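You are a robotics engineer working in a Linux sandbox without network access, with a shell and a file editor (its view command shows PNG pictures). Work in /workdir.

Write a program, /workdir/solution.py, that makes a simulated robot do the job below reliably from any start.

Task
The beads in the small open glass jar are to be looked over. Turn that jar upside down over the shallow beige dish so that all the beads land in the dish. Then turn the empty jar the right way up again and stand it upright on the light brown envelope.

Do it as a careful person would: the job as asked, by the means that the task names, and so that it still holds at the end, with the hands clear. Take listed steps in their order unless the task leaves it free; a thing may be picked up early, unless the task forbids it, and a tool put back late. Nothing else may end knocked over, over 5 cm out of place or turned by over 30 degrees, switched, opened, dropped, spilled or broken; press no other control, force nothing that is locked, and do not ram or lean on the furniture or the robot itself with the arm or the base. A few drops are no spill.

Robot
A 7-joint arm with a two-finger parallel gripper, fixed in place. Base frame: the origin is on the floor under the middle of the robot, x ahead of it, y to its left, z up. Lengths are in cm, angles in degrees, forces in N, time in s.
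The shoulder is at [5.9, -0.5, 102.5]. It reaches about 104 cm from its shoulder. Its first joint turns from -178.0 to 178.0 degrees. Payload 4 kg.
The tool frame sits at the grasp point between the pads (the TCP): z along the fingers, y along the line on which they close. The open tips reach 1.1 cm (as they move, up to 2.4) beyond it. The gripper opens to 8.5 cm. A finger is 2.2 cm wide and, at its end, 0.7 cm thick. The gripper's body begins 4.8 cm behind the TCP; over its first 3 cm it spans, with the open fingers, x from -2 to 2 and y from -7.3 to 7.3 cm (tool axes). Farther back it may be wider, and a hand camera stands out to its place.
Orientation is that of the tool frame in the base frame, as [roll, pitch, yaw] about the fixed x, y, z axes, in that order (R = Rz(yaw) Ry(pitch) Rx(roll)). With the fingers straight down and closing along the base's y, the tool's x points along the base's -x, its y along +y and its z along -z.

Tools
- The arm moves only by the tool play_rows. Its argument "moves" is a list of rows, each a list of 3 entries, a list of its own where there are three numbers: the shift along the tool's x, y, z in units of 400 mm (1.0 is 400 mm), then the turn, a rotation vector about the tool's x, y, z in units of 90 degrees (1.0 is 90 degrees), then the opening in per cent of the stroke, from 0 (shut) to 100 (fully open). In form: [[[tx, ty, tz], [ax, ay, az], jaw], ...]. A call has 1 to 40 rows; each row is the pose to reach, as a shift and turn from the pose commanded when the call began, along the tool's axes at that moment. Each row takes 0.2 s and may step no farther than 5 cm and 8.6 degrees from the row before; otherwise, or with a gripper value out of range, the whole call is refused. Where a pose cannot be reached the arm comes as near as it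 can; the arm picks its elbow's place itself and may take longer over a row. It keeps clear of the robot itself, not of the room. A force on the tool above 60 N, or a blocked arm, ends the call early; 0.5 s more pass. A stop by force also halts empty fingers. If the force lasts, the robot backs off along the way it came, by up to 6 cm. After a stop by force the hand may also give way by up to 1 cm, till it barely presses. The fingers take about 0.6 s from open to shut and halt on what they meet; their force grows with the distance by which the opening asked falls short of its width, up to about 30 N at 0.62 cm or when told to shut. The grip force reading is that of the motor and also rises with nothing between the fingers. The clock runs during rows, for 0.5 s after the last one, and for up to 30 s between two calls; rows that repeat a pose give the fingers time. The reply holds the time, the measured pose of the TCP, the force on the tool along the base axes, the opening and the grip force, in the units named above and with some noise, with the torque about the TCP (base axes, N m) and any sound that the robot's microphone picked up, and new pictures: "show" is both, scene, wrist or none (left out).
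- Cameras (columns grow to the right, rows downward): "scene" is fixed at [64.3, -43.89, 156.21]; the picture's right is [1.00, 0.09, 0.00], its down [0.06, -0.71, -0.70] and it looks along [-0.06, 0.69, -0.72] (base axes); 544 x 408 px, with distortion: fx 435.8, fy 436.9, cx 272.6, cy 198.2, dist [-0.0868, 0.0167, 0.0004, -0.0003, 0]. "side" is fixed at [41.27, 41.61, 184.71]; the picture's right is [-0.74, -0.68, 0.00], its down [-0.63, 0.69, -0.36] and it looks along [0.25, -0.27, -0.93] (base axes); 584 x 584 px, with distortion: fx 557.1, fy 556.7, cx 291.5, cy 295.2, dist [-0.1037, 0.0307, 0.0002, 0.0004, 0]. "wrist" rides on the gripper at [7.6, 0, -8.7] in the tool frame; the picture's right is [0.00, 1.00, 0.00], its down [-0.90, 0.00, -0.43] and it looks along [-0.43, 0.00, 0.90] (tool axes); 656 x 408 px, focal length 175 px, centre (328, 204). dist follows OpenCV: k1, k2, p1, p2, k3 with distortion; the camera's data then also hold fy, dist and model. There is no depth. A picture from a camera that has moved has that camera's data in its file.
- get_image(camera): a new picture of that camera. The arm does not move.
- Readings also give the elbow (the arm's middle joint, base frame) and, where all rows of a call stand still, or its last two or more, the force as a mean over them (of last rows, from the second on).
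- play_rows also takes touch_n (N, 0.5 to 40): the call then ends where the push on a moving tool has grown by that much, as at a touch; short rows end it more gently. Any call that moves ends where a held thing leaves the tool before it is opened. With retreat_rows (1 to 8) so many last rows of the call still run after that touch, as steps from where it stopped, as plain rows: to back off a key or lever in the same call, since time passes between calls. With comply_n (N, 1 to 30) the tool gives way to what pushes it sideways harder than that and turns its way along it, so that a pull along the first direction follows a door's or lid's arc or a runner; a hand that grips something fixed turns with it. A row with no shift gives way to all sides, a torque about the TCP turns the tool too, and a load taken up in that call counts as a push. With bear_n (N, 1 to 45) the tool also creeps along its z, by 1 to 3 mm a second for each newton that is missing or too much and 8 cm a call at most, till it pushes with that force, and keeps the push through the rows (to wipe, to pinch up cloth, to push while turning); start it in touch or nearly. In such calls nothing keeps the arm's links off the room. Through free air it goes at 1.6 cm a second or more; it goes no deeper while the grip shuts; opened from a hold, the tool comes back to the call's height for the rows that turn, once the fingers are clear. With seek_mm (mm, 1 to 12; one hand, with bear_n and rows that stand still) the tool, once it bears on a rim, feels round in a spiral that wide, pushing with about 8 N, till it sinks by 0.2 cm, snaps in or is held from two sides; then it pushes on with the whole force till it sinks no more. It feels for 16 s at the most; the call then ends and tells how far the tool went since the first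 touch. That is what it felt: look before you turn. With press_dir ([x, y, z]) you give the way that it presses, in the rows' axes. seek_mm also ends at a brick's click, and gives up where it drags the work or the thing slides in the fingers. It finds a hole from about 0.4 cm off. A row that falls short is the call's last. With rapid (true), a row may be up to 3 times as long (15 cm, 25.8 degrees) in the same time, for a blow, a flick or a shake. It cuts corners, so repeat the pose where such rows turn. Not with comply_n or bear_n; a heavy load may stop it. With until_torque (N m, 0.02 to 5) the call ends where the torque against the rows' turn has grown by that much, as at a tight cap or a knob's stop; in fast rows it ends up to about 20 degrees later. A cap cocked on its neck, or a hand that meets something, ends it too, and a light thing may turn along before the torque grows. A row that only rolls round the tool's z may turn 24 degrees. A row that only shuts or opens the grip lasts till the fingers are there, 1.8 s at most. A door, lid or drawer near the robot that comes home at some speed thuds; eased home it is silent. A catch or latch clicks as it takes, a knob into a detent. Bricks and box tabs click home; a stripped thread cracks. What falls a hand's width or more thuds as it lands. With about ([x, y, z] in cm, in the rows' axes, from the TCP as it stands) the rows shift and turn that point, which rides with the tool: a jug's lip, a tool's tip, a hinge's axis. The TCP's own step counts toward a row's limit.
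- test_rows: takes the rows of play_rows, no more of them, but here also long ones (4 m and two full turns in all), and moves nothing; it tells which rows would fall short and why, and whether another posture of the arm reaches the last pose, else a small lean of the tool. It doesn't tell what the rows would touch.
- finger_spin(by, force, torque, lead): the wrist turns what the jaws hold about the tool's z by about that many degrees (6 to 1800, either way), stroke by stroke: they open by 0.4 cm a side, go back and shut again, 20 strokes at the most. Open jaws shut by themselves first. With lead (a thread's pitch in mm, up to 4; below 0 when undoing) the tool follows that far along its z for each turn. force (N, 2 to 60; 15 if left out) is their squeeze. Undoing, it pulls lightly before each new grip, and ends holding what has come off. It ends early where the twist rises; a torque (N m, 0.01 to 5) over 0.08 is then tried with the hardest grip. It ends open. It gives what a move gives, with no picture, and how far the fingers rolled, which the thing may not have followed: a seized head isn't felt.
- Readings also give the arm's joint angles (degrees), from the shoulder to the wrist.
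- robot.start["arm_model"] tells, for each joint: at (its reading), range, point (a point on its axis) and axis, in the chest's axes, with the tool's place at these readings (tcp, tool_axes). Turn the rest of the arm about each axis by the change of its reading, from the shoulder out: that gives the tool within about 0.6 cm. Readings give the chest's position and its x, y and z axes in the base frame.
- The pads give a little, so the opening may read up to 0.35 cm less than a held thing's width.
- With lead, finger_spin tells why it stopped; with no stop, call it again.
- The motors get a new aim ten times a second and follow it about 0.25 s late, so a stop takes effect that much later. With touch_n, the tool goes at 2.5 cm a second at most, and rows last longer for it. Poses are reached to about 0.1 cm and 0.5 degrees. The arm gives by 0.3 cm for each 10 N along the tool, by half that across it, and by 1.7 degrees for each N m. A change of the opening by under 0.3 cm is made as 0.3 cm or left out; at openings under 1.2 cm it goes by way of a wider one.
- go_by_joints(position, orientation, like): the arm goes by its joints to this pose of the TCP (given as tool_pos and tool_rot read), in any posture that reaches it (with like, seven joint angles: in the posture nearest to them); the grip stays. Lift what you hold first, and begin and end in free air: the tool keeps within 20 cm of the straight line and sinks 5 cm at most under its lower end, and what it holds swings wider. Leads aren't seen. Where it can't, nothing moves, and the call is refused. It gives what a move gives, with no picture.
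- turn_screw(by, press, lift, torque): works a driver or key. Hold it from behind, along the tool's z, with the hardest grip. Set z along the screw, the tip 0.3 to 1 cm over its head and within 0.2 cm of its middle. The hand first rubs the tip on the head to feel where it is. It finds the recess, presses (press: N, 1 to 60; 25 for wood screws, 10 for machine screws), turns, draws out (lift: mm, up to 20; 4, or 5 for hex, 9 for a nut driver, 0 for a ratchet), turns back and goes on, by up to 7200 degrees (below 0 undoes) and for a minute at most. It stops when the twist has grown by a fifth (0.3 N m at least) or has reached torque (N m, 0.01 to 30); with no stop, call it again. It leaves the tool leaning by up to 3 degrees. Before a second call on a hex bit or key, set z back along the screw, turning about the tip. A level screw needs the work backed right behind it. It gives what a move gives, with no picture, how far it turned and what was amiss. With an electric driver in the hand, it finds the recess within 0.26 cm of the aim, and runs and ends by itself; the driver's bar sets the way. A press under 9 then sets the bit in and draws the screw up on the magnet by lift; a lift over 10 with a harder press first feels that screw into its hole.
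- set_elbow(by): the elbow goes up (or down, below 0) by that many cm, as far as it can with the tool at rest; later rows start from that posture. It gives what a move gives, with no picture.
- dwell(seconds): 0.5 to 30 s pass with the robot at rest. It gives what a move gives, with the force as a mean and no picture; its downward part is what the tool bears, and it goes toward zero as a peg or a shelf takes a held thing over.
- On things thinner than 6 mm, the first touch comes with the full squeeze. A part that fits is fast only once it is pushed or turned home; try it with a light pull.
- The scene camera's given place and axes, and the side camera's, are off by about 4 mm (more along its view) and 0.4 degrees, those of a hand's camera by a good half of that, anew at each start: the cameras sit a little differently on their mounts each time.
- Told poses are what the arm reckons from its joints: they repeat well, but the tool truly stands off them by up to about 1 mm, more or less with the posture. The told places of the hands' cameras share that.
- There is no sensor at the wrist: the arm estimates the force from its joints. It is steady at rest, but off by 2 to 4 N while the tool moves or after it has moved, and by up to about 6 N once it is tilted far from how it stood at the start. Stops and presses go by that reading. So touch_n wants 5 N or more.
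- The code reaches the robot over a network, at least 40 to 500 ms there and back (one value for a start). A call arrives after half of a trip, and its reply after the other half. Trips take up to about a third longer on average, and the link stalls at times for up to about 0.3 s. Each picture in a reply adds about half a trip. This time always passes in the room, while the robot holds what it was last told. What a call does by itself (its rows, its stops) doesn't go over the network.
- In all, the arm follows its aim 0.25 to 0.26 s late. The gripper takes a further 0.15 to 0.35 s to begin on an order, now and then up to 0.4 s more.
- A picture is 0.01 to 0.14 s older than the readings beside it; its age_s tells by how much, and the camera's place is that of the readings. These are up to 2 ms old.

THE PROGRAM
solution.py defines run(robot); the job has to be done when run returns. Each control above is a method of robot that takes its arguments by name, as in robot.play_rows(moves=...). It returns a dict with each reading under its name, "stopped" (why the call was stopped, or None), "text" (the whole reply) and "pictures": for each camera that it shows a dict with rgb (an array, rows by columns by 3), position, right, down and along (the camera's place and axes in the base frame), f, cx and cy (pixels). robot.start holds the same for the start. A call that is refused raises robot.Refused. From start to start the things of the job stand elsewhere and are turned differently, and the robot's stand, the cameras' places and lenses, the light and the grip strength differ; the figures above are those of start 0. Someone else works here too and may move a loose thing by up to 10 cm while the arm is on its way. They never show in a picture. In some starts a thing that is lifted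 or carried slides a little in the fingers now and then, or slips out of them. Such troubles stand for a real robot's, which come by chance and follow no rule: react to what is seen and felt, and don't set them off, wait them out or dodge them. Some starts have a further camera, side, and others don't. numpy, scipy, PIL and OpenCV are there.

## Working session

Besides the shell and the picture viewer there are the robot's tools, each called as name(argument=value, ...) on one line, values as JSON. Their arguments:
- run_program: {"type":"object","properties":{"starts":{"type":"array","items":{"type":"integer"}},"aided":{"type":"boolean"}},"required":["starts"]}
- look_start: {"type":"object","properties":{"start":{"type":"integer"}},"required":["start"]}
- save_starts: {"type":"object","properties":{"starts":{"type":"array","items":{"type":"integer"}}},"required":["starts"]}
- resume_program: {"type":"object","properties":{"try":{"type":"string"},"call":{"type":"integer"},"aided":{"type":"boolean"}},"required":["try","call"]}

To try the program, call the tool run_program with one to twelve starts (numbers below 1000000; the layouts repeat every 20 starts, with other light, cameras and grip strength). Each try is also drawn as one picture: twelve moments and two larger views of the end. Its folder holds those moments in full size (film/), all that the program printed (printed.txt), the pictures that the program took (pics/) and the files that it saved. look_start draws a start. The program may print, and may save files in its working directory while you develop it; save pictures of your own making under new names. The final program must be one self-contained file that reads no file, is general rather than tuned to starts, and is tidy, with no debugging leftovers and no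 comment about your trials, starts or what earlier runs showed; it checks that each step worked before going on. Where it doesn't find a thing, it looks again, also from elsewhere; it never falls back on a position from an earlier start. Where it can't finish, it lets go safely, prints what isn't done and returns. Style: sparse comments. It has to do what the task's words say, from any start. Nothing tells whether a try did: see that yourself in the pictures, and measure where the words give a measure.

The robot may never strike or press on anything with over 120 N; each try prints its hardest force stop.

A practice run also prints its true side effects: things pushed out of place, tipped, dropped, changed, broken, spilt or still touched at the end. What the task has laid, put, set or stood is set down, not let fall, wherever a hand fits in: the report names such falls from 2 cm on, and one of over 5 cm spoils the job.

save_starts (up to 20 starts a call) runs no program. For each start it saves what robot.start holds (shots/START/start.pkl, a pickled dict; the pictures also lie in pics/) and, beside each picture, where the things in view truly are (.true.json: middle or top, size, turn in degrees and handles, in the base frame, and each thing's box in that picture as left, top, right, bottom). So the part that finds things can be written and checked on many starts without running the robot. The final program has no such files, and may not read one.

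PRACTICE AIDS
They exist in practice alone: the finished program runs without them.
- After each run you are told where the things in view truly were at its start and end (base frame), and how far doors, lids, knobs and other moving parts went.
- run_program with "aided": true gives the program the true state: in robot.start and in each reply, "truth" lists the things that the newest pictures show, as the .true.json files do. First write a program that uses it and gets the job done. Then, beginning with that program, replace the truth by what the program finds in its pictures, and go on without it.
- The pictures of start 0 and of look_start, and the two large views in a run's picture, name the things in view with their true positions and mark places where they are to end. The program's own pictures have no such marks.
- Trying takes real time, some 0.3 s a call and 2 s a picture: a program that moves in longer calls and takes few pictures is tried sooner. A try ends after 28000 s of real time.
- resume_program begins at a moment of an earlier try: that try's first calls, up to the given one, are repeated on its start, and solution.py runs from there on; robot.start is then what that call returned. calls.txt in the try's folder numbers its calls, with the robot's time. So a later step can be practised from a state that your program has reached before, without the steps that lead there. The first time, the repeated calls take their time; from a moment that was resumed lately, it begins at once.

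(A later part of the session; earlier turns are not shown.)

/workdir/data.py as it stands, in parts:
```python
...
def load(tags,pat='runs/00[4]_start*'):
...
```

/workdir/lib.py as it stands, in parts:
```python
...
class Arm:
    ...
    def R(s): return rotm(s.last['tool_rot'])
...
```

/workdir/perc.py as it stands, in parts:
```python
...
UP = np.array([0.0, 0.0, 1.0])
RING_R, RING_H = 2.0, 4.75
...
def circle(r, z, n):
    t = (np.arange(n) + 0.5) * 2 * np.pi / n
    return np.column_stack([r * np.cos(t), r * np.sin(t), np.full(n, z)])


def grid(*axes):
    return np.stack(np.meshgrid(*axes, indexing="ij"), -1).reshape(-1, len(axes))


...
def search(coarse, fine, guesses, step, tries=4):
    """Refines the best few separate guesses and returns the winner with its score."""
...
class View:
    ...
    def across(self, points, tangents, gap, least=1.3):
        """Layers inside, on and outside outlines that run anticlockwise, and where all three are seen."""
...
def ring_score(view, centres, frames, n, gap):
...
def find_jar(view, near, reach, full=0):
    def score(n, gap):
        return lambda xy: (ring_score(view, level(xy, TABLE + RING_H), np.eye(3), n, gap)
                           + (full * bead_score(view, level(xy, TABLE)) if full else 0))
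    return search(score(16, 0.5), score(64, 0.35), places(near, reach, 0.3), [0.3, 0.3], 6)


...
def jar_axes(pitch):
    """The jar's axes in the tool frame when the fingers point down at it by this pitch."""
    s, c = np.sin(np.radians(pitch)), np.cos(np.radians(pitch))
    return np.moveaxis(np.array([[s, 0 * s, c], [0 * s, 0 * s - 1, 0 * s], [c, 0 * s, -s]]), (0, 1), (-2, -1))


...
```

```bash
cd /workdir; cat lib.py kin.py e3.py data.py
```

```text
import numpy as np, cv2, pickle, json
from scipy.spatial.transform import Rotation as Rot, Slerp
def rotm(rpy): return Rot.from_euler('xyz', rpy, degrees=True).as_matrix()
def rpy(R): return Rot.from_matrix(R).as_euler('xyz', degrees=True)
def unit(v): v=np.asarray(v,float); return v/np.linalg.norm(v)
def frame(z,x):
    z=unit(z); x=np.asarray(x,float); x=unit(x-z*(x@z)); return np.column_stack([x,np.cross(z,x),z])
def project(pic,P):
    P=np.asarray(P,float); d=P-np.asarray(pic['position'])
    z=d@np.asarray(pic['along']); x=d@np.asarray(pic['right'])/z; y=d@np.asarray(pic['down'])/z
    if 'dist' in pic:
        k1,k2,p1,p2,k3=pic['dist']; r2=x*x+y*y; g=1+k1*r2+k2*r2*r2+k3*r2**3
        x,y=x*g+2*p1*x*y+p2*(r2+2*x*x), y*g+p1*(r2+2*y*y)+2*p2*x*y
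    return np.stack([pic['f']*x+pic['cx'],pic.get('fy',pic['f'])*y+pic['cy']],-1)
class Arm:
    def __init__(s,robot):
        s.r=robot; s.last=robot.start; s.jaw=100; s.log=[]
    @property
    def p(s): return np.array(s.last['tool_pos'],float)
    @property
    def R(s): return rotm(s.last['tool_rot'])
    def rows(s,poses):
        p0,R0=s.p,s.R
        return [[(R0.T@(p-p0)/40).tolist(),(Rot.from_matrix(R0.T@R).as_rotvec(degrees=True)/90).tolist(),s.jaw] for p,R in poses]
    def play(s,poses,**k):
        for i in range(0,len(poses),40):
            s.last=s.r.play_rows(moves=s.rows(poses[i:i+40]),**k)
            if s.last['stopped']: print('STOP',s.last['stopped']); break
        return s.last
    def line(s,p,R=None,step=3.,turn=6.,**k):
        p0,R0=s.p,s.R; p=np.asarray(p,float); R=R0 if R is None else R
        rv=Rot.from_matrix(R0.T@R).as_rotvec()
        n=int(max(1,np.ceil(np.linalg.norm(p-p0)/step),np.ceil(np.degrees(np.linalg.norm(rv))/turn)))
        return s.play([(p0+(p-p0)*t,R0@Rot.from_rotvec(rv*t).as_matrix()) for t in np.arange(1,n+1)/n],**k)
    def grip(s,jaw,**k):
        s.jaw=jaw; s.last=s.r.play_rows(moves=[[[0,0,0],[0,0,0],jaw]],**k); return s.last
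    def snap(s,cam,tag):
        r=s.r.get_image(camera=cam); s.log.append((tag,cam,r,s.last['tool_pos'],s.last['tool_rot'])); return r
    def save(s): pickle.dump(s.log,open('log.pkl','wb'))
def rz(a): return Rot.from_euler('z',a,degrees=True).as_matrix()
def ry(a): return Rot.from_euler('y',a,degrees=True).as_matrix()
class Kin:
    def __init__(s,start):
        m=start['arm_model']; c=np.array(start['chest position'])
        s.q0=np.array(m['at']); s.lim=np.array(m['range']); s.pt=np.array(m['point'])+c
        s.ax=np.array([unit(a) for a in m['axis']]); s.tcp=np.array(m['tcp'])+c
        s.R0=Rot.from_matrix(np.array(m['tool_axes']).T).as_matrix()
    def fk(s,q):
        Rs=Rot.from_rotvec(s.ax*np.radians(q-s.q0)[:,None]).as_matrix()
        R=np.eye(3); t=np.zeros(3); P=[];A=[]
        for i in range(7):
            P.append(R@s.pt[i]+t); A.append(R@s.ax[i])
            t=t+R@(s.pt[i]-Rs[i]@s.pt[i]); R=R@Rs[i]
        return R@s.tcp+t,R@s.R0,np.array(P),np.array(A)
    def ik(s,q,p,R,n=30,pull=None):
        q=np.array(q,float)
        for _ in range(n):
            p1,R1,P,A=s.fk(q)
            e=np.r_[(p-p1)/30,Rot.from_matrix(R@R1.T).as_rotvec()]
            if np.linalg.norm(e)<1e-3 and pull is None: break
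            J=np.vstack([np.cross(A,p1-P).T/30,A.T])
            Ji=J.T@np.linalg.inv(J@J.T+1e-4*np.eye(6))
            dq=Ji@e
            if pull is not None:
                g=np.zeros(7); g[2]=np.radians(pull-q[2])
                dq+=(np.eye(7)-Ji@J)@g
            q+=np.degrees(dq*min(1,0.4/np.abs(dq).max()))
        return q,np.linalg.norm(e)
TABLE=80.; H=6.3; RJ=2.6; RL=2.1
AL=20.; GH=3.2; GD=0.3
def tool_in_jar():
    a=np.radians(AL); return np.array([-GD,0,GH]),frame([np.cos(a),0,-np.sin(a)],[0,0,1])
def box(xs,ys,zs): return np.array([[x,y,z] for x in xs for y in ys for z in zs],float)
def ring(r,z,n=16):
    t=np.arange(n)*2*np.pi/n; return np.column_stack([r*np.cos(t),r*np.sin(t),np.full(n,z)])
HAND=np.vstack([box([-1.1,1.1],[-4,-2.7,2.7,4],[-1.6,0.3,2.2]),box([-1.8,1.8],[-6,6],[-2.5]),box([-1.8,1.8],[-7,7],[-5,-8]),
  box([-5.5],[-1.8,1.8],[-8.4,-12]),box([9.8],[-1.4,1.4],[-10.3]),box([8.8],[-1.4,1.4],[-8.3]),box([6.4],[-1.4,1.4],[-9.3]),box([7.8],[-4.7,4.7],[-14.2,-16.3]),
  ring(3.9,-10),ring(3.9,-20),ring(5.4,-29),ring(5.4,-33)])
JAR=np.vstack([ring(RJ,z,32) for z in np.arange(0,5.1,.5)]+[ring(RL,z,32) for z in (5.6,6.3)])
def pour_pose(dish,psi,phi,th,back=0.8,lipmin=3.6):
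    pt,Rt=tool_in_jar()
    B=rz(psi)@ry(th); RJw=B@rz(phi)
    lip=B@np.array([RL,0,H]); d=rz(psi)[:,0]
    off=np.interp(th,[120,180],[-back,-RL*0.8])
    o=np.array([dish[0],dish[1],0])+off*d-lip
    pts=np.vstack([JAR,HAND@Rt.T+pt])@RJw.T+o
    r=np.hypot(pts[:,0]-dish[0],pts[:,1]-dish[1])
    floor=np.where(r<5.2,np.interp(r,[2.5,3.8],[2.5,3.6]),1.0)
    z=max(lipmin,(floor-pts[:,2]).max())
    o[2]+=z+TABLE
    return o+RJw@pt,RJw@Rt,z
def stand_pose(xy,head,lift=0):
    pt,Rt=tool_in_jar(); B=rz(head); return np.array([xy[0],xy[1],TABLE+lift])+B@pt,B@Rt
def polar(p): return np.hypot(p[0]-6,p[1]),np.degrees(np.arctan2(p[1],p[0]-6))
def gamma(d): return np.interp(d,[50,65,85],[75,55,32])
def run(robot):
    a=Arm(robot); K=Kin(robot.start); out=open('notes.txt','w')
    T={}
    def st(tag):
        for t in a.last['truth']: T[t['name']]=t
        t=T['bead jar']; ih=a.R.T@(np.array(t['centre'])-a.p)
        extra=[l for l in a.last['text'].split('\n') if l.split(':')[0] not in ('clock','tool_pos','tool_rot','wrist_force','ft_torque','width','grip_force','joint angles','elbow','chest position','chest axes',"joints allow a turn about the tool's z of")]
        print(tag,a.last['clock'],a.last['tool_pos'],np.round(a.last['joint angles']).astype(int).tolist(),'ez',a.last['elbow'][2],'w',a.last['width'],a.last['grip_force'],'jar',t['centre'],t['tilt'],'ih',ih.round(1),'dish',T['scrap dish']['centre'],'env',T['kraft envelope']['centre'][:2],extra,a.last['stopped'],file=out,flush=True)
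        a.log.append((tag,'both',a.last,a.last['tool_pos'],a.last['tool_rot']))
    def C(n): return np.array(T[n]['centre'])
    try:
        st('start')
        j=C('bead jar')
        R=frame([np.sin(np.radians(25.5)),0,-np.cos(np.radians(25.5))],[1,0,0]); p=np.array([44,17,107.])
        q,err=K.ik([20,10,0,90,0,60,0],p,R,n=60,pull=0)
        a.last=robot.go_by_joints(position=p.tolist(),orientation=rpy(R).tolist(),like=q.tolist()); a.grip(100,show='both'); st('survey')
        for k in range(3):
            j=C('bead jar'); dj,aj=polar(j); head=aj-gamma(dj)
            p,R=stand_pose(j,head)
            a.line(p-7*R[:,2]+[0,0,8],R,step=4,turn=8,show='both'); st('pre0')
            if np.linalg.norm(C('bead jar')-j)>1: continue
            a.line(p-7*R[:,2],R,show='both'); st('pre1')
            if np.linalg.norm(C('bead jar')-j)>1: a.line(a.p+[0,0,8]); continue
            break
        a.line(p,R,step=1.5,show='wrist'); st('at')
        a.grip(0,show='wrist'); st('grip')
        a.line(p+[0,0,4.2],R,step=1.,show='both'); st('lift')
        if a.last['width']<4: return
        def plan():
            d=C('scrap dish'); dd,ad=polar(d); return d,ad-90,np.clip((dd-45)*1.0,10,45)
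        d,psi,phi=plan()
        p,R,z=pour_pose(d,psi,phi,40,back=3)
        a.line(p,R,step=2,turn=4,show='both'); st('over')
        if a.last['width']<4: return
        th=40
        for t1 in (75,100,120,135,150,165,180):
            if th<101: d,psi,phi=plan()
            ths=np.linspace(th,t1,int((t1-th)/(1.5 if 110<t1<160 else 3))+1)[1:]; th=t1
            ps=[pour_pose(d,psi,phi,t,back=1.4) for t in ths]
            a.play([x[:2] for x in ps],show='both' if t1 in (75,150) else 'wrist'); st(f'th{th}')
            if a.last['width']<4: return
            if t1==75: a.last=robot.set_elbow(by=20); st('elbow')
        a.play([pour_pose(d,psi,phi,t,lipmin=6)[:2] for t in np.arange(175,64,-5)],show='both'); st('back65')
        a.play([pour_pose(d,psi,phi,t,lipmin=6)[:2] for t in np.arange(60,19,-5)],show='wrist'); st('back20')
        if a.last['width']<4: return
        for k in range(3):
            e=C('kraft envelope'); de,ae=polar(e); p,R=stand_pose(e,ae-gamma(de),0.1)
            a.line(p+[0,0,5]-10*R[:,2]*[1,1,0],R,show='both'); st('env0')
            a.line(p+[0,0,3],R,show='both'); st('env')
            if np.linalg.norm(C('kraft envelope')-e)<1: break
        a.line(p-[0,0,.8],R,step=.4,touch_n=6,show='wrist'); st('down')
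        a.grip(100); a.line(p-8*R[:,2],R,step=2,show='wrist'); st('away'); a.line(a.p+[0,0,10],R,show='both'); st('end')
    finally:
        for k in range(1):
            a.last=robot.play_rows(moves=[[[0,0,0],[0,0,0],a.jaw]]*5,show='both'); st('final')
        a.save()
from perc import *
import pickle,sys,time,glob
from lib import rotm
np.set_printoptions(precision=2,suppress=True,linewidth=200)
def load(tags,pat='runs/00[4]_start*'):
    out=[]
    for d in sorted(glob.glob(pat)):
        L=pickle.load(open(d+'/log.pkl','rb')); T={}
        r=L[1][2]; pic=dict(r['pictures']['wrist'],rgb=np.mean([L[k][2]['pictures']['wrist']['rgb'] for k in (0,1)],0))
        off,_=camera_offset(View(pic),np.array(r['tool_pos']),rotm(r['tool_rot']),r['width'])
        for tag,cam,r,p,ro in L:
            for t in r['truth']: T[t['name']]=t
            if tag not in tags: continue
            R=rotm(ro); p=np.array(p); v=View(r['pictures']['wrist'],R@off)
            for part in hand_parts(r['width']): v.hide(p+part@R.T)
            v.R=R; v.p=p; v.tag=tag; v.T=dict(T); v.d=d; v.eye0=v.eye.copy(); v.width=r['width']
            out.append(v)
    return out
def hidejar(v):
    if v.width<6: v.hide(v.p+np.vstack([circle(2.7,-3.2,16),circle(2.7,1.5,16),circle(2,3.3,16)])@rot('y',110).T@v.R.T+0.3*v.R[:,2])
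```

```bash
cd /workdir; ls runs v; cat runs/004_start3/notes.txt | cut -c1-330; cat g6.py t7.py mont.py
```

```text
runs:
002_start0
003_start0
003_start12
004_start1
004_start10
004_start2
004_start3
004_start4
004_start5
004_start6
004_start7
004_start8
004_start9

v:
crops.jpg
grip.jpg
m_scene_0.jpg
m_scene_18.jpg
m_scene_9.jpg
m_side_0.jpg
m_side_12.jpg
m_side_18.jpg
m_side_6.jpg
m_wrist_0.jpg
m_wrist_16.jpg
m_wrist_8.jpg
w.jpg
start 0.0 [35.78, -11.6, 115.49] [-14, 1, 7, 86, 0, 94, -158] ez 144.57 w 8.5 0.0 jar [69.8, -0.1, 83.1] 0 ih [-34.   11.4  32.4] dish [63.9, -15.2, 81.5] env [67.1, 31.7] [] None
survey 7.9 [44.03, 17.02, 107.04] [13, 1, -21, 107, 18, 53, -43] ez 144.61 w 8.5 0.2 jar [69.8, -0.1, 83.1] 0 ih [13.  17.  32.7] dish [63.9, -15.2, 81.5] env [67.1, 31.7] ['mean force: [0.06, -0.13, -0.6]'] None
pre0 11.3 [66.09, 5.76, 93.51] [47, 54, 22, 88, 63, 62, -133] ez 127.19 w 8.5 0.1 jar [69.8, -0.1, 83.1] 0 ih [-7.4  0.1 10.1] dish [63.9, -15.2, 81.5] env [67.1, 31.7] [] None
pre1 13.2 [65.93, 5.59, 85.68] [48, 62, 23, 89, 64, 58, -142] ez 121.7 w 8.5 0.0 jar [69.8, -0.1, 83.1] 0 ih [-0.1 -0.1  7.3] dish [63.9, -15.2, 81.5] env [67.1, 31.7] [] None
at 15.5 [69.67, 0.16, 83.14] [42, 66, 25, 87, 68, 52, -143] ez 119.3 w 8.5 0.0 jar [69.8, -0.1, 83.1] 0 ih [0.1 0.  0.3] dish [63.9, -15.2, 81.5] env [67.1, 31.7] [] None
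grip 18.1 [69.63, 0.18, 83.17] [42, 66, 25, 87, 68, 52, -143] ez 119.4 w 5.08 28.9 jar [69.8, -0.1, 83.1] 0 ih [0.  0.  0.3] dish [63.9, -15.2, 81.5] env [67.1, 31.7] ['mean force: [-0.8, 0.25, -1.13]'] None
lift 20.1 [69.62, 0.17, 87.35] [42, 61, 26, 88, 67, 53, -139] ez 122.41 w 5.08 29.2 jar [69.8, -0.1, 87.3] 0 ih [ 0.1 -0.   0.3] dish [63.9, -15.2, 81.5] env [67.1, 31.7] [] None
over 24.0 [65.61, -8.55, 86.06] [11, 48, 7, 78, 33, 56, -122] ez 130.6 w 5.08 29.3 jar [65.7, -8.8, 85.9] 40 ih [ 0.1 -0.1  0.3] dish [63.9, -15.2, 81.5] env [67.1, 31.7] [] None
th75 27.5 [65.1, -10.34, 86.66] [-22, 41, -15, 86, 9, 40, -95] ez 134.4 w 5.08 29.1 jar [65.2, -10.5, 86.4] 74 ih [ 0.2 -0.1  0.3] dish [63.9, -15.2, 81.5] env [67.1, 31.7] [] None
elbow 29.6 [65.09, -10.33, 86.74] [-14, 40, -3, 86, -4, 40, -85] ez 134.91 w 5.08 28.7 jar [65.2, -10.5, 86.4] 74 ih [ 0.2 -0.1  0.4] dish [63.9, -15.2, 81.5] env [67.1, 31.7] ['out of reach, approached as far as the arm can: row 1'] None
th100 32.1 [64.85, -11.35, 86.65] [-41, 47, -24, 85, -23, 44, -62] ez 131.2 w 5.08 29.4 jar [65.0, -11.4, 86.4] 100 ih [ 0.1 -0.1  0.2] dish [63.9, -15.2, 81.5] env [67.1, 31.7] [] None
th120 35.8 [64.54, -12.37, 87.22] [-53, 58, -33, 81, -32, 52, -51] ez 125.3 w 5.04 28.7 jar [64.7, -12.3, 87.0] 120 ih [ 0.1 -0.1  0.3] dish [63.9, -15.2, 81.5] env [67.1, 31.7] [] None
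th135 38.8 [64.3, -13.23, 87.48] [-59, 68, -37, 76, -36, 61, -46] ez 118.9 w 5.04 29.6 jar [64.4, -13.1, 87.3] 135 ih [ 0.1 -0.   0.2] dish [63.9, -15.2, 81.5] env [67.1, 31.7] [] None
th150 41.9 [64.06, -14.24, 89.13] [-62, 76, -41, 70, -40, 71, -46] ez 112.7 w 5.04 29.4 jar [64.2, -14.0, 89.0] 150 ih [0.1 0.  0.3] dish [63.9, -15.2, 81.5] env [67.1, 31.7] [] None
th165 44.4 [63.94, -15.11, 91.82] [-63, 84, -44, 65, -45, 79, -47] ez 107.49 w 5.0 27.6 jar [64.1, -14.9, 91.8] 164 ih [ 0.  -0.   0.3] dish [63.9, -15.2, 81.5] env [67.1, 31.7] [] None
th180 46.4 [63.62, -15.94, 97.37] [-65, 88, -49, 66, -52, 84, -49] ez 104.31 w 5.0 27.5 jar [63.8, -15.7, 97.4] 180 ih [ 0.1 -0.   0.3] dish [63.9, -15.2, 81.5] env [67.1, 31.7] [] None
back65 52.1 [64.99, -10.69, 86.95] [-3, 40, 7, 85, 3, 42, -93] ez 134.8 w 5.0 27.7 jar [65.0, -10.8, 86.7] 64 ih [0.1 0.  0.3] dish [63.9, -15.2, 81.5] env [67.1, 31.7] [] None
back20 55.3 [64.87, -11.11, 87.3] [28, 58, 31, 75, 29, 61, -118] ez 124.8 w 5.0 27.1 jar [64.9, -11.4, 87.2] 20 ih [ 0.1 -0.   0.3] dish [63.9, -15.2, 81.5] env [67.1, 31.7] [] None
env0 59.6 [58.34, 35.54, 88.39] [81, 62, 34, 88, 59, 48, -134] ez 122.0 w 5.0 27.4 jar [58.6, 35.5, 88.4] 0 ih [ 0.1 -0.1  0.2] dish [63.9, -15.2, 81.5] env [67.1, 31.7] [] None
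env 61.6 [66.78, 31.81, 86.32] [72, 66, 37, 84, 63, 40, -135] ez 119.1 w 5.0 27.4 jar [67.1, 31.7, 86.3] 0 ih [ 0.1 -0.   0.3] dish [63.9, -15.2, 81.5] env [67.1, 31.7] [] None
down 65.0 [66.87, 31.76, 83.22] [71, 70, 36, 83, 64, 40, -138] ez 116.61 w 5.0 27.5 jar [67.2, 31.6, 83.2] 0 ih [0.1 0.  0.4] dish [63.9, -15.2, 81.5] env [67.1, 31.7] ["stopped in row 10: the force on the tool changed by as much as was asked; the commanded pose now lies on the row's line, as far along as the tool got"] stopped 
away 69.0 [59.85, 34.81, 86.08] [79, 65, 34, 88, 61, 46, -136] ez 120.0 w 8.5 0.0 jar [67.2, 31.6, 83.2] 0 ih [0.  0.1 8.5] dish [63.9, -15.2, 81.5] env [67.1, 31.7] [] None
end 70.9 [59.9, 34.75, 96.08] [79, 54, 35, 88, 60, 50, -126] ez 127.21 w 8.5 0.0 jar [67.2, 31.6, 83.2] 0 ih [-9.3 -0.  11.9] dish [63.9, -15.2, 81.5] env [67.1, 31.7] [] None
final 73.2 [59.91, 34.77, 96.03] [79, 54, 35, 88, 60, 50, -126] ez 127.1 w 8.5 0.0 jar [67.2, 31.6, 83.2] 0 ih [-9.3  0.  11.9] dish [63.9, -15.2, 81.5] env [67.1, 31.7] ['mean force: [0.52, 0.57, -3.12]'] None
from lib import *
import sys
rows=[]
for i in range(2,11):
    L=pickle.load(open(f'runs/004_start{i}/log.pkl','rb')); A=[]
    for t,cam,r,p,ro in L:
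        if t in ('th120','th135','th150','th165'):
            A.append(r['pictures']['wrist']['rgb'][120:300,228:428,::-1])
        if t=='back65':
            pic=r['pictures']['wrist']; c=np.array([q for q in r['truth'] if q['name']=='scrap dish'][0]['centre']); u=project(pic,c)
            A.append(cv2.getRectSubPix(pic['rgb'][...,::-1].copy(),(200,180),(float(u[0]),float(u[1]))))
    rows.append(A)
cv2.imwrite('v/w.jpg',np.hstack([np.vstack(A) for A in rows]),[1,90])
from data import *
F=jar_axes(20); near=np.r_[F@[0.3,0,RING_H-3.2],20]
V=[v for v in load(('grip','lift','over','th100','th135','th180','back20','env0','env','down')) if not v.d.endswith('t1')]
for v in V: v.layers[...,3]=1
def edge(v,g,r,z,n=96,part=slice(None)):
    c=circle(r,z-RING_H,n)[part]; A=np.swapaxes(v.R@jar_axes(g[:,3]),-1,-2)
    i,_,o,seen=v.across((v.p+g[:,:3]@v.R.T)[:,None]+c@A,np.cross(UP,c)@A,0,1.0)
    d=(i-o)[...,:3]*[1,1.5,3]
    return np.tanh(np.linalg.norm(d,axis=-1)/0.4).mean(-1)
rs=np.arange(1.7,2.4,.05); zs=np.arange(4.3,5.4,.1)
M=np.array([[np.mean([edge(v,near[None],r,z)[0] for v in V[::2]]) for r in rs] for z in zs])
print('     ',rs)
for z,m in zip(zs,M): print('%.2f '%z,m)
import pickle, numpy as np, cv2
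for c,cols,per in (('scene',3,9),('side',3,6),('wrist',2,8)):
    ims=[]
    for i in range(20):
        s=pickle.load(open(f'shots/{i}/start.pkl','rb'))
        im=s['pictures'][c]['rgb'][:,:,::-1].copy()
        cv2.putText(im,str(i),(5,20),0,0.7,(0,0,255),2)
        ims.append(im)
    for k in range(0,20,per):
        g=ims[k:k+per]
        while len(g)%cols: g.append(g[0]*0)
        cv2.imwrite(f'v/m_{c}_{k}.jpg',np.vstack([np.hstack(g[j:j+cols]) for j in range(0,len(g),cols)]),[1,90])
```

View /workdir/runs/004_start3/film.png

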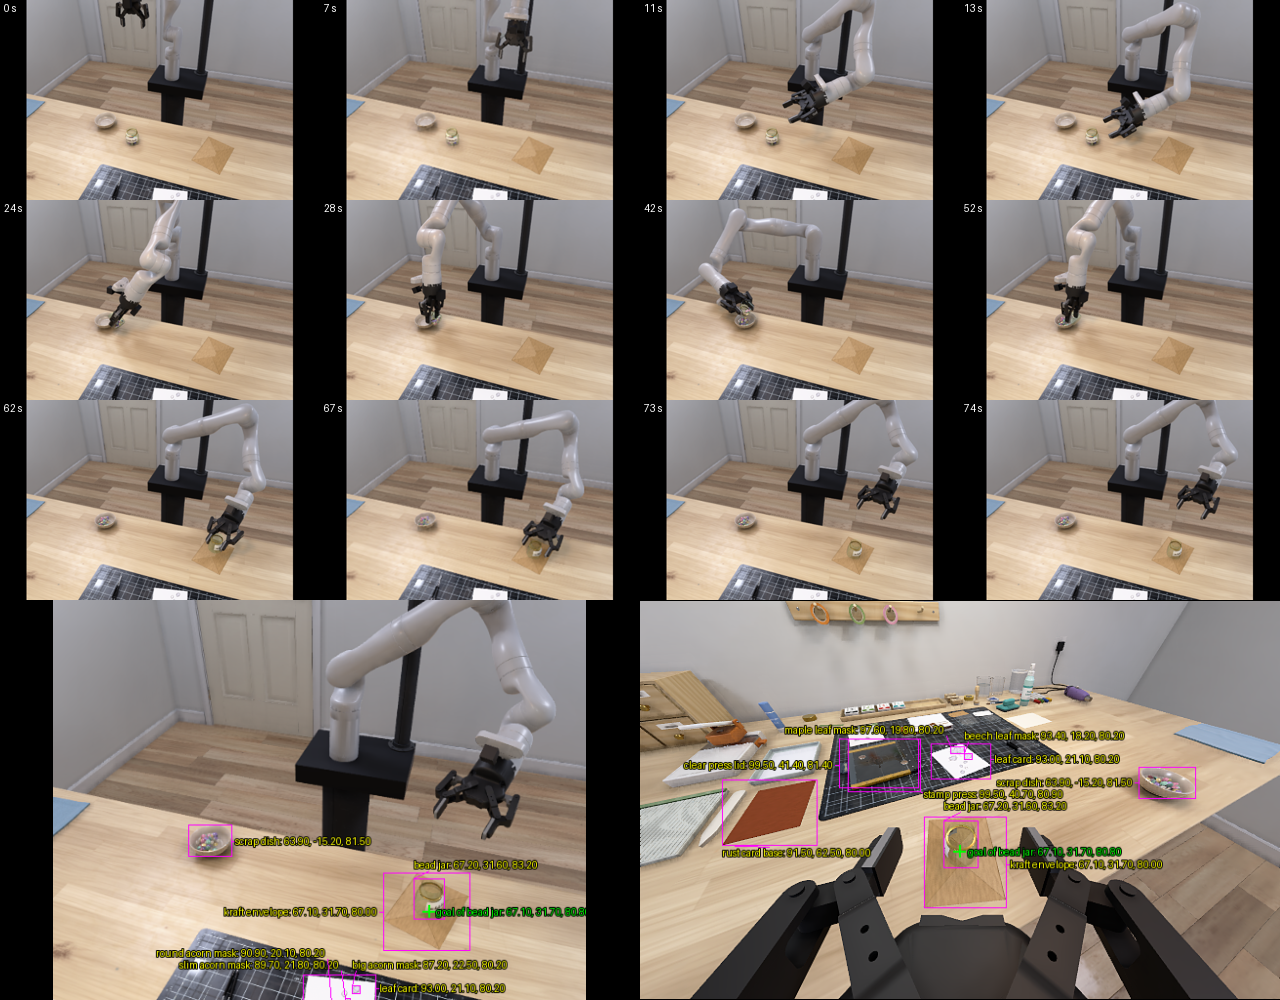

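```bash
cd /workdir; cat > t8.py <<'EOF'
from data import *
F=jar_axes(20); near=np.r_[F@[0.3,0,RING_H-3.2],20]
V=[v for v in load(('grip','lift','over','th75','th100','th135','th180','back65','back20','env0','env','down')) if not v.d.endswith('t1')]
for v in V: v.layers[...,3]=1
def band(v,g,n=64):
    A=np.swapaxes(v.R@jar_axes(g[:,3]),-1,-2); tot=0
    for r,z in ((1.82,4.9),(2.17,4.85)):
        c=circle(r,z-RING_H,n)
        i,_,o,seen=v.across((v.p+g[:,:3]@v.R.T)[:,None]+c@A,np.cross(UP,c)@A,0,1.0)
        d=(i-o)[...,:3]*[1,1.5,3]
        tot=tot+np.tanh(np.linalg.norm(d,axis=-1)/0.4).mean(-1)/2
    return tot
def ridge(v,g,n=64,gap=.35): return ring_score(v,(v.p+g[:,:3]@v.R.T)[:,None],v.R@jar_axes(g[:,3]),n,gap)
res={}
for v in V:
    t=time.time()
    shifts=np.arange(-2.4,2.5,0.3)
    G=near+grid(shifts,[0],shifts,np.arange(-30,31,10))
    x,s=search(lambda g:ridge(v,g,24,.45),lambda g:band(v,g)+0.5*ridge(v,g),G,[.3,.2,.3,10],3)
    res.setdefault(v.tag,[]).append(np.r_[x-near,s,time.time()-t])
for k,r in res.items():
    r=np.array(r); print(k,'mean',r.mean(0),'sd',r.std(0),'max',np.abs(r[:,:4]).max(0),'min s',r[:,4].min().round(2))
EOF
python t8.py
```

```text
grip mean [ 0.01 -0.02 -0.01 -1.46  1.25  0.1 ] sd [0.09 0.03 0.09 0.51 0.06 0.02] max [0.17 0.06 0.19 2.5 ] min s 1.17
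lift mean [ 0.05 -0.02 -0.1  -1.94  1.21  0.1 ] sd [0.27 0.02 0.3  2.88 0.07 0.01] max [ 0.79  0.05  0.92 10.  ] min s 1.07
over mean [ 0.03 -0.03 -0.01 -2.08  1.3   0.1 ] sd [0.05 0.03 0.07 0.78 0.04 0.01] max [0.11 0.08 0.09 3.12] min s 1.26
th75 mean [ 0.06 -0.   -0.05 -1.67  1.37  0.1 ] sd [0.06 0.04 0.06 0.78 0.03 0.01] max [0.19 0.08 0.15 2.5 ] min s 1.3
th100 mean [ 0.07 -0.   -0.03 -0.9   1.4   0.09] sd [0.08 0.04 0.07 1.35 0.05 0.01] max [0.19 0.08 0.13 2.5 ] min s 1.27
th135 mean [ 0.08 -0.   -0.05 -0.97  1.4   0.1 ] sd [0.05 0.04 0.07 0.84 0.05 0.01] max [0.17 0.09 0.17 2.5 ] min s 1.33
th180 mean [ 0.03 -0.02 -0.01 -1.04  1.44  0.09] sd [0.05 0.04 0.07 0.88 0.01 0.01] max [0.09 0.08 0.13 2.5 ] min s 1.41
back65 mean [ 0.05 -0.   -0.07 -1.25  1.34  0.1 ] sd [0.07 0.04 0.07 0.59 0.05 0.02] max [0.15 0.08 0.21 1.88] min s 1.25
back20 mean [-0.01 -0.01  0.01 -0.97  1.19  0.1 ] sd [0.06 0.05 0.08 0.43 0.06 0.01] max [0.09 0.09 0.15 1.88] min s 1.08
env0 mean [-0.06 -0.03  0.02  0.69  1.12  0.09] sd [0.17 0.05 0.18 3.31 0.07 0.01] max [0.49 0.15 0.49 8.75] min s 0.99
env mean [-0.03 -0.02 -0.02 -0.28  1.16  0.09] sd [0.05 0.01 0.09 0.73 0.05 0.01] max [0.09 0.03 0.23 1.25] min s 1.07
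down mean [ 0.07 -0.02 -0.11 -2.71  1.11  0.09] sd [0.15 0.04 0.14 2.59 0.05 0.01] max [0.47 0.1  0.45 7.5 ] min s 1.04
```

```bash
cd /workdir; python - <<'EOF'
import json,glob,numpy as np
for i in range(20):
    T={}
    for f in glob.glob(f'shots/{i}/pics/*.true.json'):
        d=json.load(open(f)); d=d if isinstance(d,list) else d.get('things',d)
        for t in d: T[t['name']]=t
    if i==0: print(list(T)); print(T['bead jar'])
    C=lambda t: np.array(t.get('centre',t.get('top',[0,0,0])))
    s=f'{i} '
    for n in ('bead jar','scrap dish','kraft envelope'):
        c=C(T[n]); o=[(round(float(np.hypot(*(C(t)-c)[:2])),0),k,t['size'][2] if 'size' in t else None) for k,t in T.items() if k not in ('bead jar','scrap dish','kraft envelope') and C(t)[2]>79]
        s+=f"{n[-4:]} {c[:2]} d={np.hypot(c[0]-6,c[1]):.0f} {min(o)} | "
    print(s)
EOF
cat t2.py | head -40
```

```text
['bead jar', 'scrap dish', 'kraft envelope']
{'name': 'bead jar', 'centre': [61.7, 20.8, 83.1], 'size': [5.2, 5.2, 6.3], 'yaw': 85.0, 'tilt': 0, 'foot_top_z': [80.0, 86.3], 'box': [273, 208, 297, 238]}
from perc import *
import pickle,sys,time,glob
from lib import rotm
g=[]
for d,tg in (('004_start3','pre1'),('004_start6','survey'),('004_start9','end'),('004_start7','start')):
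    L=pickle.load(open('runs/'+d+'/log.pkl','rb'))
    for tag,cam,r,p,ro in L:
        if tag==tg:
            R=rotm(ro); p=np.array(p); pic=r['pictures']['wrist']
            x,s=camera_offset(View(pic),p,R,r['width']); v=View(pic,R@x); w=r['width']/2
            im=cv2.resize(pic['rgb'][215:325,370:500,::-1],None,fx=6,fy=6,interpolation=cv2.INTER_CUBIC); im=(255*(im/255.)**.6).astype(np.uint8)
            for q in box([-1.1,1.1],[w,w+.7],[1.1,-2.65]):
                u=(v.project(p+q[None]@R.T)[0][0]-[370,215]+.5)*6-.5; cv2.circle(im,tuple(u.round().astype(int).tolist()),3,(0,0,255),-1)
            g.append(im)
cv2.imwrite('v/w.jpg',np.vstack([np.hstack(g[:2]),np.hstack(g[2:])]),[1,88])Traceback (most recent call last):
  File "<stdin>", line 12, in <module>
ValueError: min() iterable argument is empty
```

```bash
cd /workdir; cat > t9.py <<'EOF'
from data import *
import perc
def places(near, reach, step):
    xy = grid(*[np.arange(-reach, reach + 1e-6, step)] * 2)
    xy = xy[np.hypot(*xy.T) <= reach] + np.asarray(near)[:2]
    xy=xy[(np.hypot(xy[:,0]-6,xy[:,1])<92)&(xy[:,0]>36)]
    if EX is not None: xy=xy[np.hypot(*(xy-EX[0]).T)>EX[1]]
    return xy
perc.places=places
for v in load(('survey',)):
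    s=v.d[-7:]
    for n,f,ex in (('bead jar',lambda *a:find_jar(*a,0.4),4),('scrap dish',find_dish,5),('kraft envelope',find_envelope,9)):
        c=np.array(v.T[n]['centre'][:2]); t=time.time()
        EX=None; x,sc=f(v,[55,15],60); t=time.time()-t
        EX=(c,ex); x2,sc2=f(v,[55,15],60)
        s+=f' | {np.hypot(*(x[:2]-c)):.2f} {sc:.2f} false {sc2:.2f} {x2[:2].round()} {t:.1f}s'
    print(s)
EOF
python t9.py; cat runs/004_start1/notes.txt | cut -c1-400 | head -12
```

```text
_start1 | 0.12 0.85 false 0.29 [81. 50.] 0.3s | 0.16 0.73 false 0.29 [40. 31.] 0.1s | 0.19 0.69 false 0.18 [59.  4.] 0.2s
start10 | 0.06 0.62 false 0.34 [60. 32.] 0.3s | 0.31 0.74 false 0.35 [85. 40.] 0.1s | 0.01 0.77 false 0.24 [ 48. -34.] 0.2s
_start2 | 0.11 0.58 false 0.20 [80. 49.] 0.3s | 0.34 0.78 false 0.30 [81. 45.] 0.1s | 0.34 0.84 false 0.27 [74. 37.] 0.3s
_start3 | 0.03 0.60 false 0.33 [70. -2.] 0.3s | 0.18 0.75 false 0.38 [85. 46.] 0.1s | 0.20 0.78 false 0.23 [ 92. -13.] 0.3s
_start4 | 0.19 0.64 false 0.25 [77. -6.] 0.3s | 0.05 0.61 false 0.38 [88. 42.] 0.1s | 0.33 0.85 false 0.36 [ 89. -12.] 0.2s
_start5 | 0.13 0.78 false 0.26 [78. -1.] 0.3s | 0.13 0.76 false 0.27 [ 46. -39.] 0.1s | 0.26 0.65 false 0.32 [73. 41.] 0.3s
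_start6 | 0.20 0.76 false 0.11 [81. -3.] 0.3s | 0.21 0.71 false 0.38 [85. -0.] 0.1s | 0.13 0.86 false 0.33 [79. 36.] 0.2s
_start7 | 0.04 0.64 false 0.22 [78. 55.] 0.3s | 0.31 0.72 false 0.33 [76. 50.] 0.1s | 0.10 0.82 false 0.31 [63. 30.] 0.3s
_start8 | 0.12 0.90 false 0.23 [88. 39.] 0.3s | 0.26 0.81 false 0.40 [85. -0.] 0.1s | 0.16 0.87 false 0.25 [ 48. -34.] 0.3s
_start9 | 0.41 0.55 false 0.33 [77. 56.] 0.3s | 0.29 0.72 false 0.45 [88. 39.] 0.1s | 0.38 0.82 false 0.24 [ 85. -13.] 0.3s
start 0.0 [35.78, -11.64, 116.29] [-15, 1, 6, 84, 0, 95, -158] ez 144.59 w 8.51 0.1 jar [61.0, 5.7, 83.1] 0 ih [-25.2  17.3  33.2] dish [52.1, -4.7, 81.5] env [51.2, 24.1] [] None
survey 7.4 [43.99, 17.06, 107.06] [12, 1, -22, 107, 18, 52, -43] ez 144.6 w 8.51 0.0 jar [61.0, 5.7, 83.1] 0 ih [ 5.1 11.4 28.9] dish [52.1, -4.7, 81.5] env [51.2, 24.1] ['mean force: [4.06, -0.14, -0.07]'] None
pre0 10.5 [57.84, 11.7, 93.59] [50, 52, 10, 88, 60, 80, -139] ez 128.1 w 8.51 0.1 jar [61.0, 5.7, 83.1] 0 ih [-7.5  0.  10. ] dish [52.1, -4.7, 81.5] env [51.2, 24.1] [] None
pre1 11.9 [57.78, 11.84, 85.61] [50, 61, 10, 87, 60, 75, -146] ez 122.61 w 8.51 0.0 jar [61.0, 5.7, 83.1] 0 ih [-0.   0.1  7.4] dish [52.1, -4.7, 81.5] env [51.2, 24.1] [] None
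at 13.6 [60.8, 5.87, 83.07] [44, 63, 12, 90, 65, 69, -149] ez 121.32 w 8.51 0.1 jar [61.0, 5.7, 83.1] 0 ih [ 0.1 -0.1  0.2] dish [52.1, -4.7, 81.5] env [51.2, 24.1] [] None
grip 15.4 [60.79, 5.91, 83.11] [45, 63, 12, 90, 65, 68, -149] ez 121.41 w 5.11 41.7 jar [60.9, 5.6, 83.2] 0 ih [0.2 0.  0.3] dish [52.1, -4.7, 81.5] env [51.2, 24.1] ['mean force: [1.72, -1.84, -0.07]'] None
lift 17.1 [60.94, 6.05, 87.5] [45, 58, 12, 91, 64, 70, -145] ez 124.6 w 4.09 0.0 jar [61.0, 5.8, 83.1] 0 ih [-4.   0.1  1.7] dish [52.1, -4.7, 81.5] env [51.2, 24.1] ['stopped in row 5: the held thing left the tool; the commanded pose is now the measured one'] stopped in row 5: the held thing left the tool; the commanded pose is now the measured one
over 20.2 [53.46, 2.13, 87.23] [23, 36, 2, 100, 38, 54, -138] ez 136.51 w 3.6 42.8 jar [54.6, 3.6, 83.6] 25 ih [-3.1 -0.6  2.5] dish [52.1, -4.7, 81.5] env [51.2, 24.1] [] None
final 22.0 [53.36, 2.16, 87.26] [23, 36, 2, 100, 38, 54, -138] ez 136.52 w 3.6 42.8 jar [54.5, 3.7, 83.6] 25 ih [-3.2 -0.6  2.5] dish [52.1, -4.7, 81.5] env [51.2, 24.1] ['mean force: [7.74, -3.09, 21.63]'] None
```

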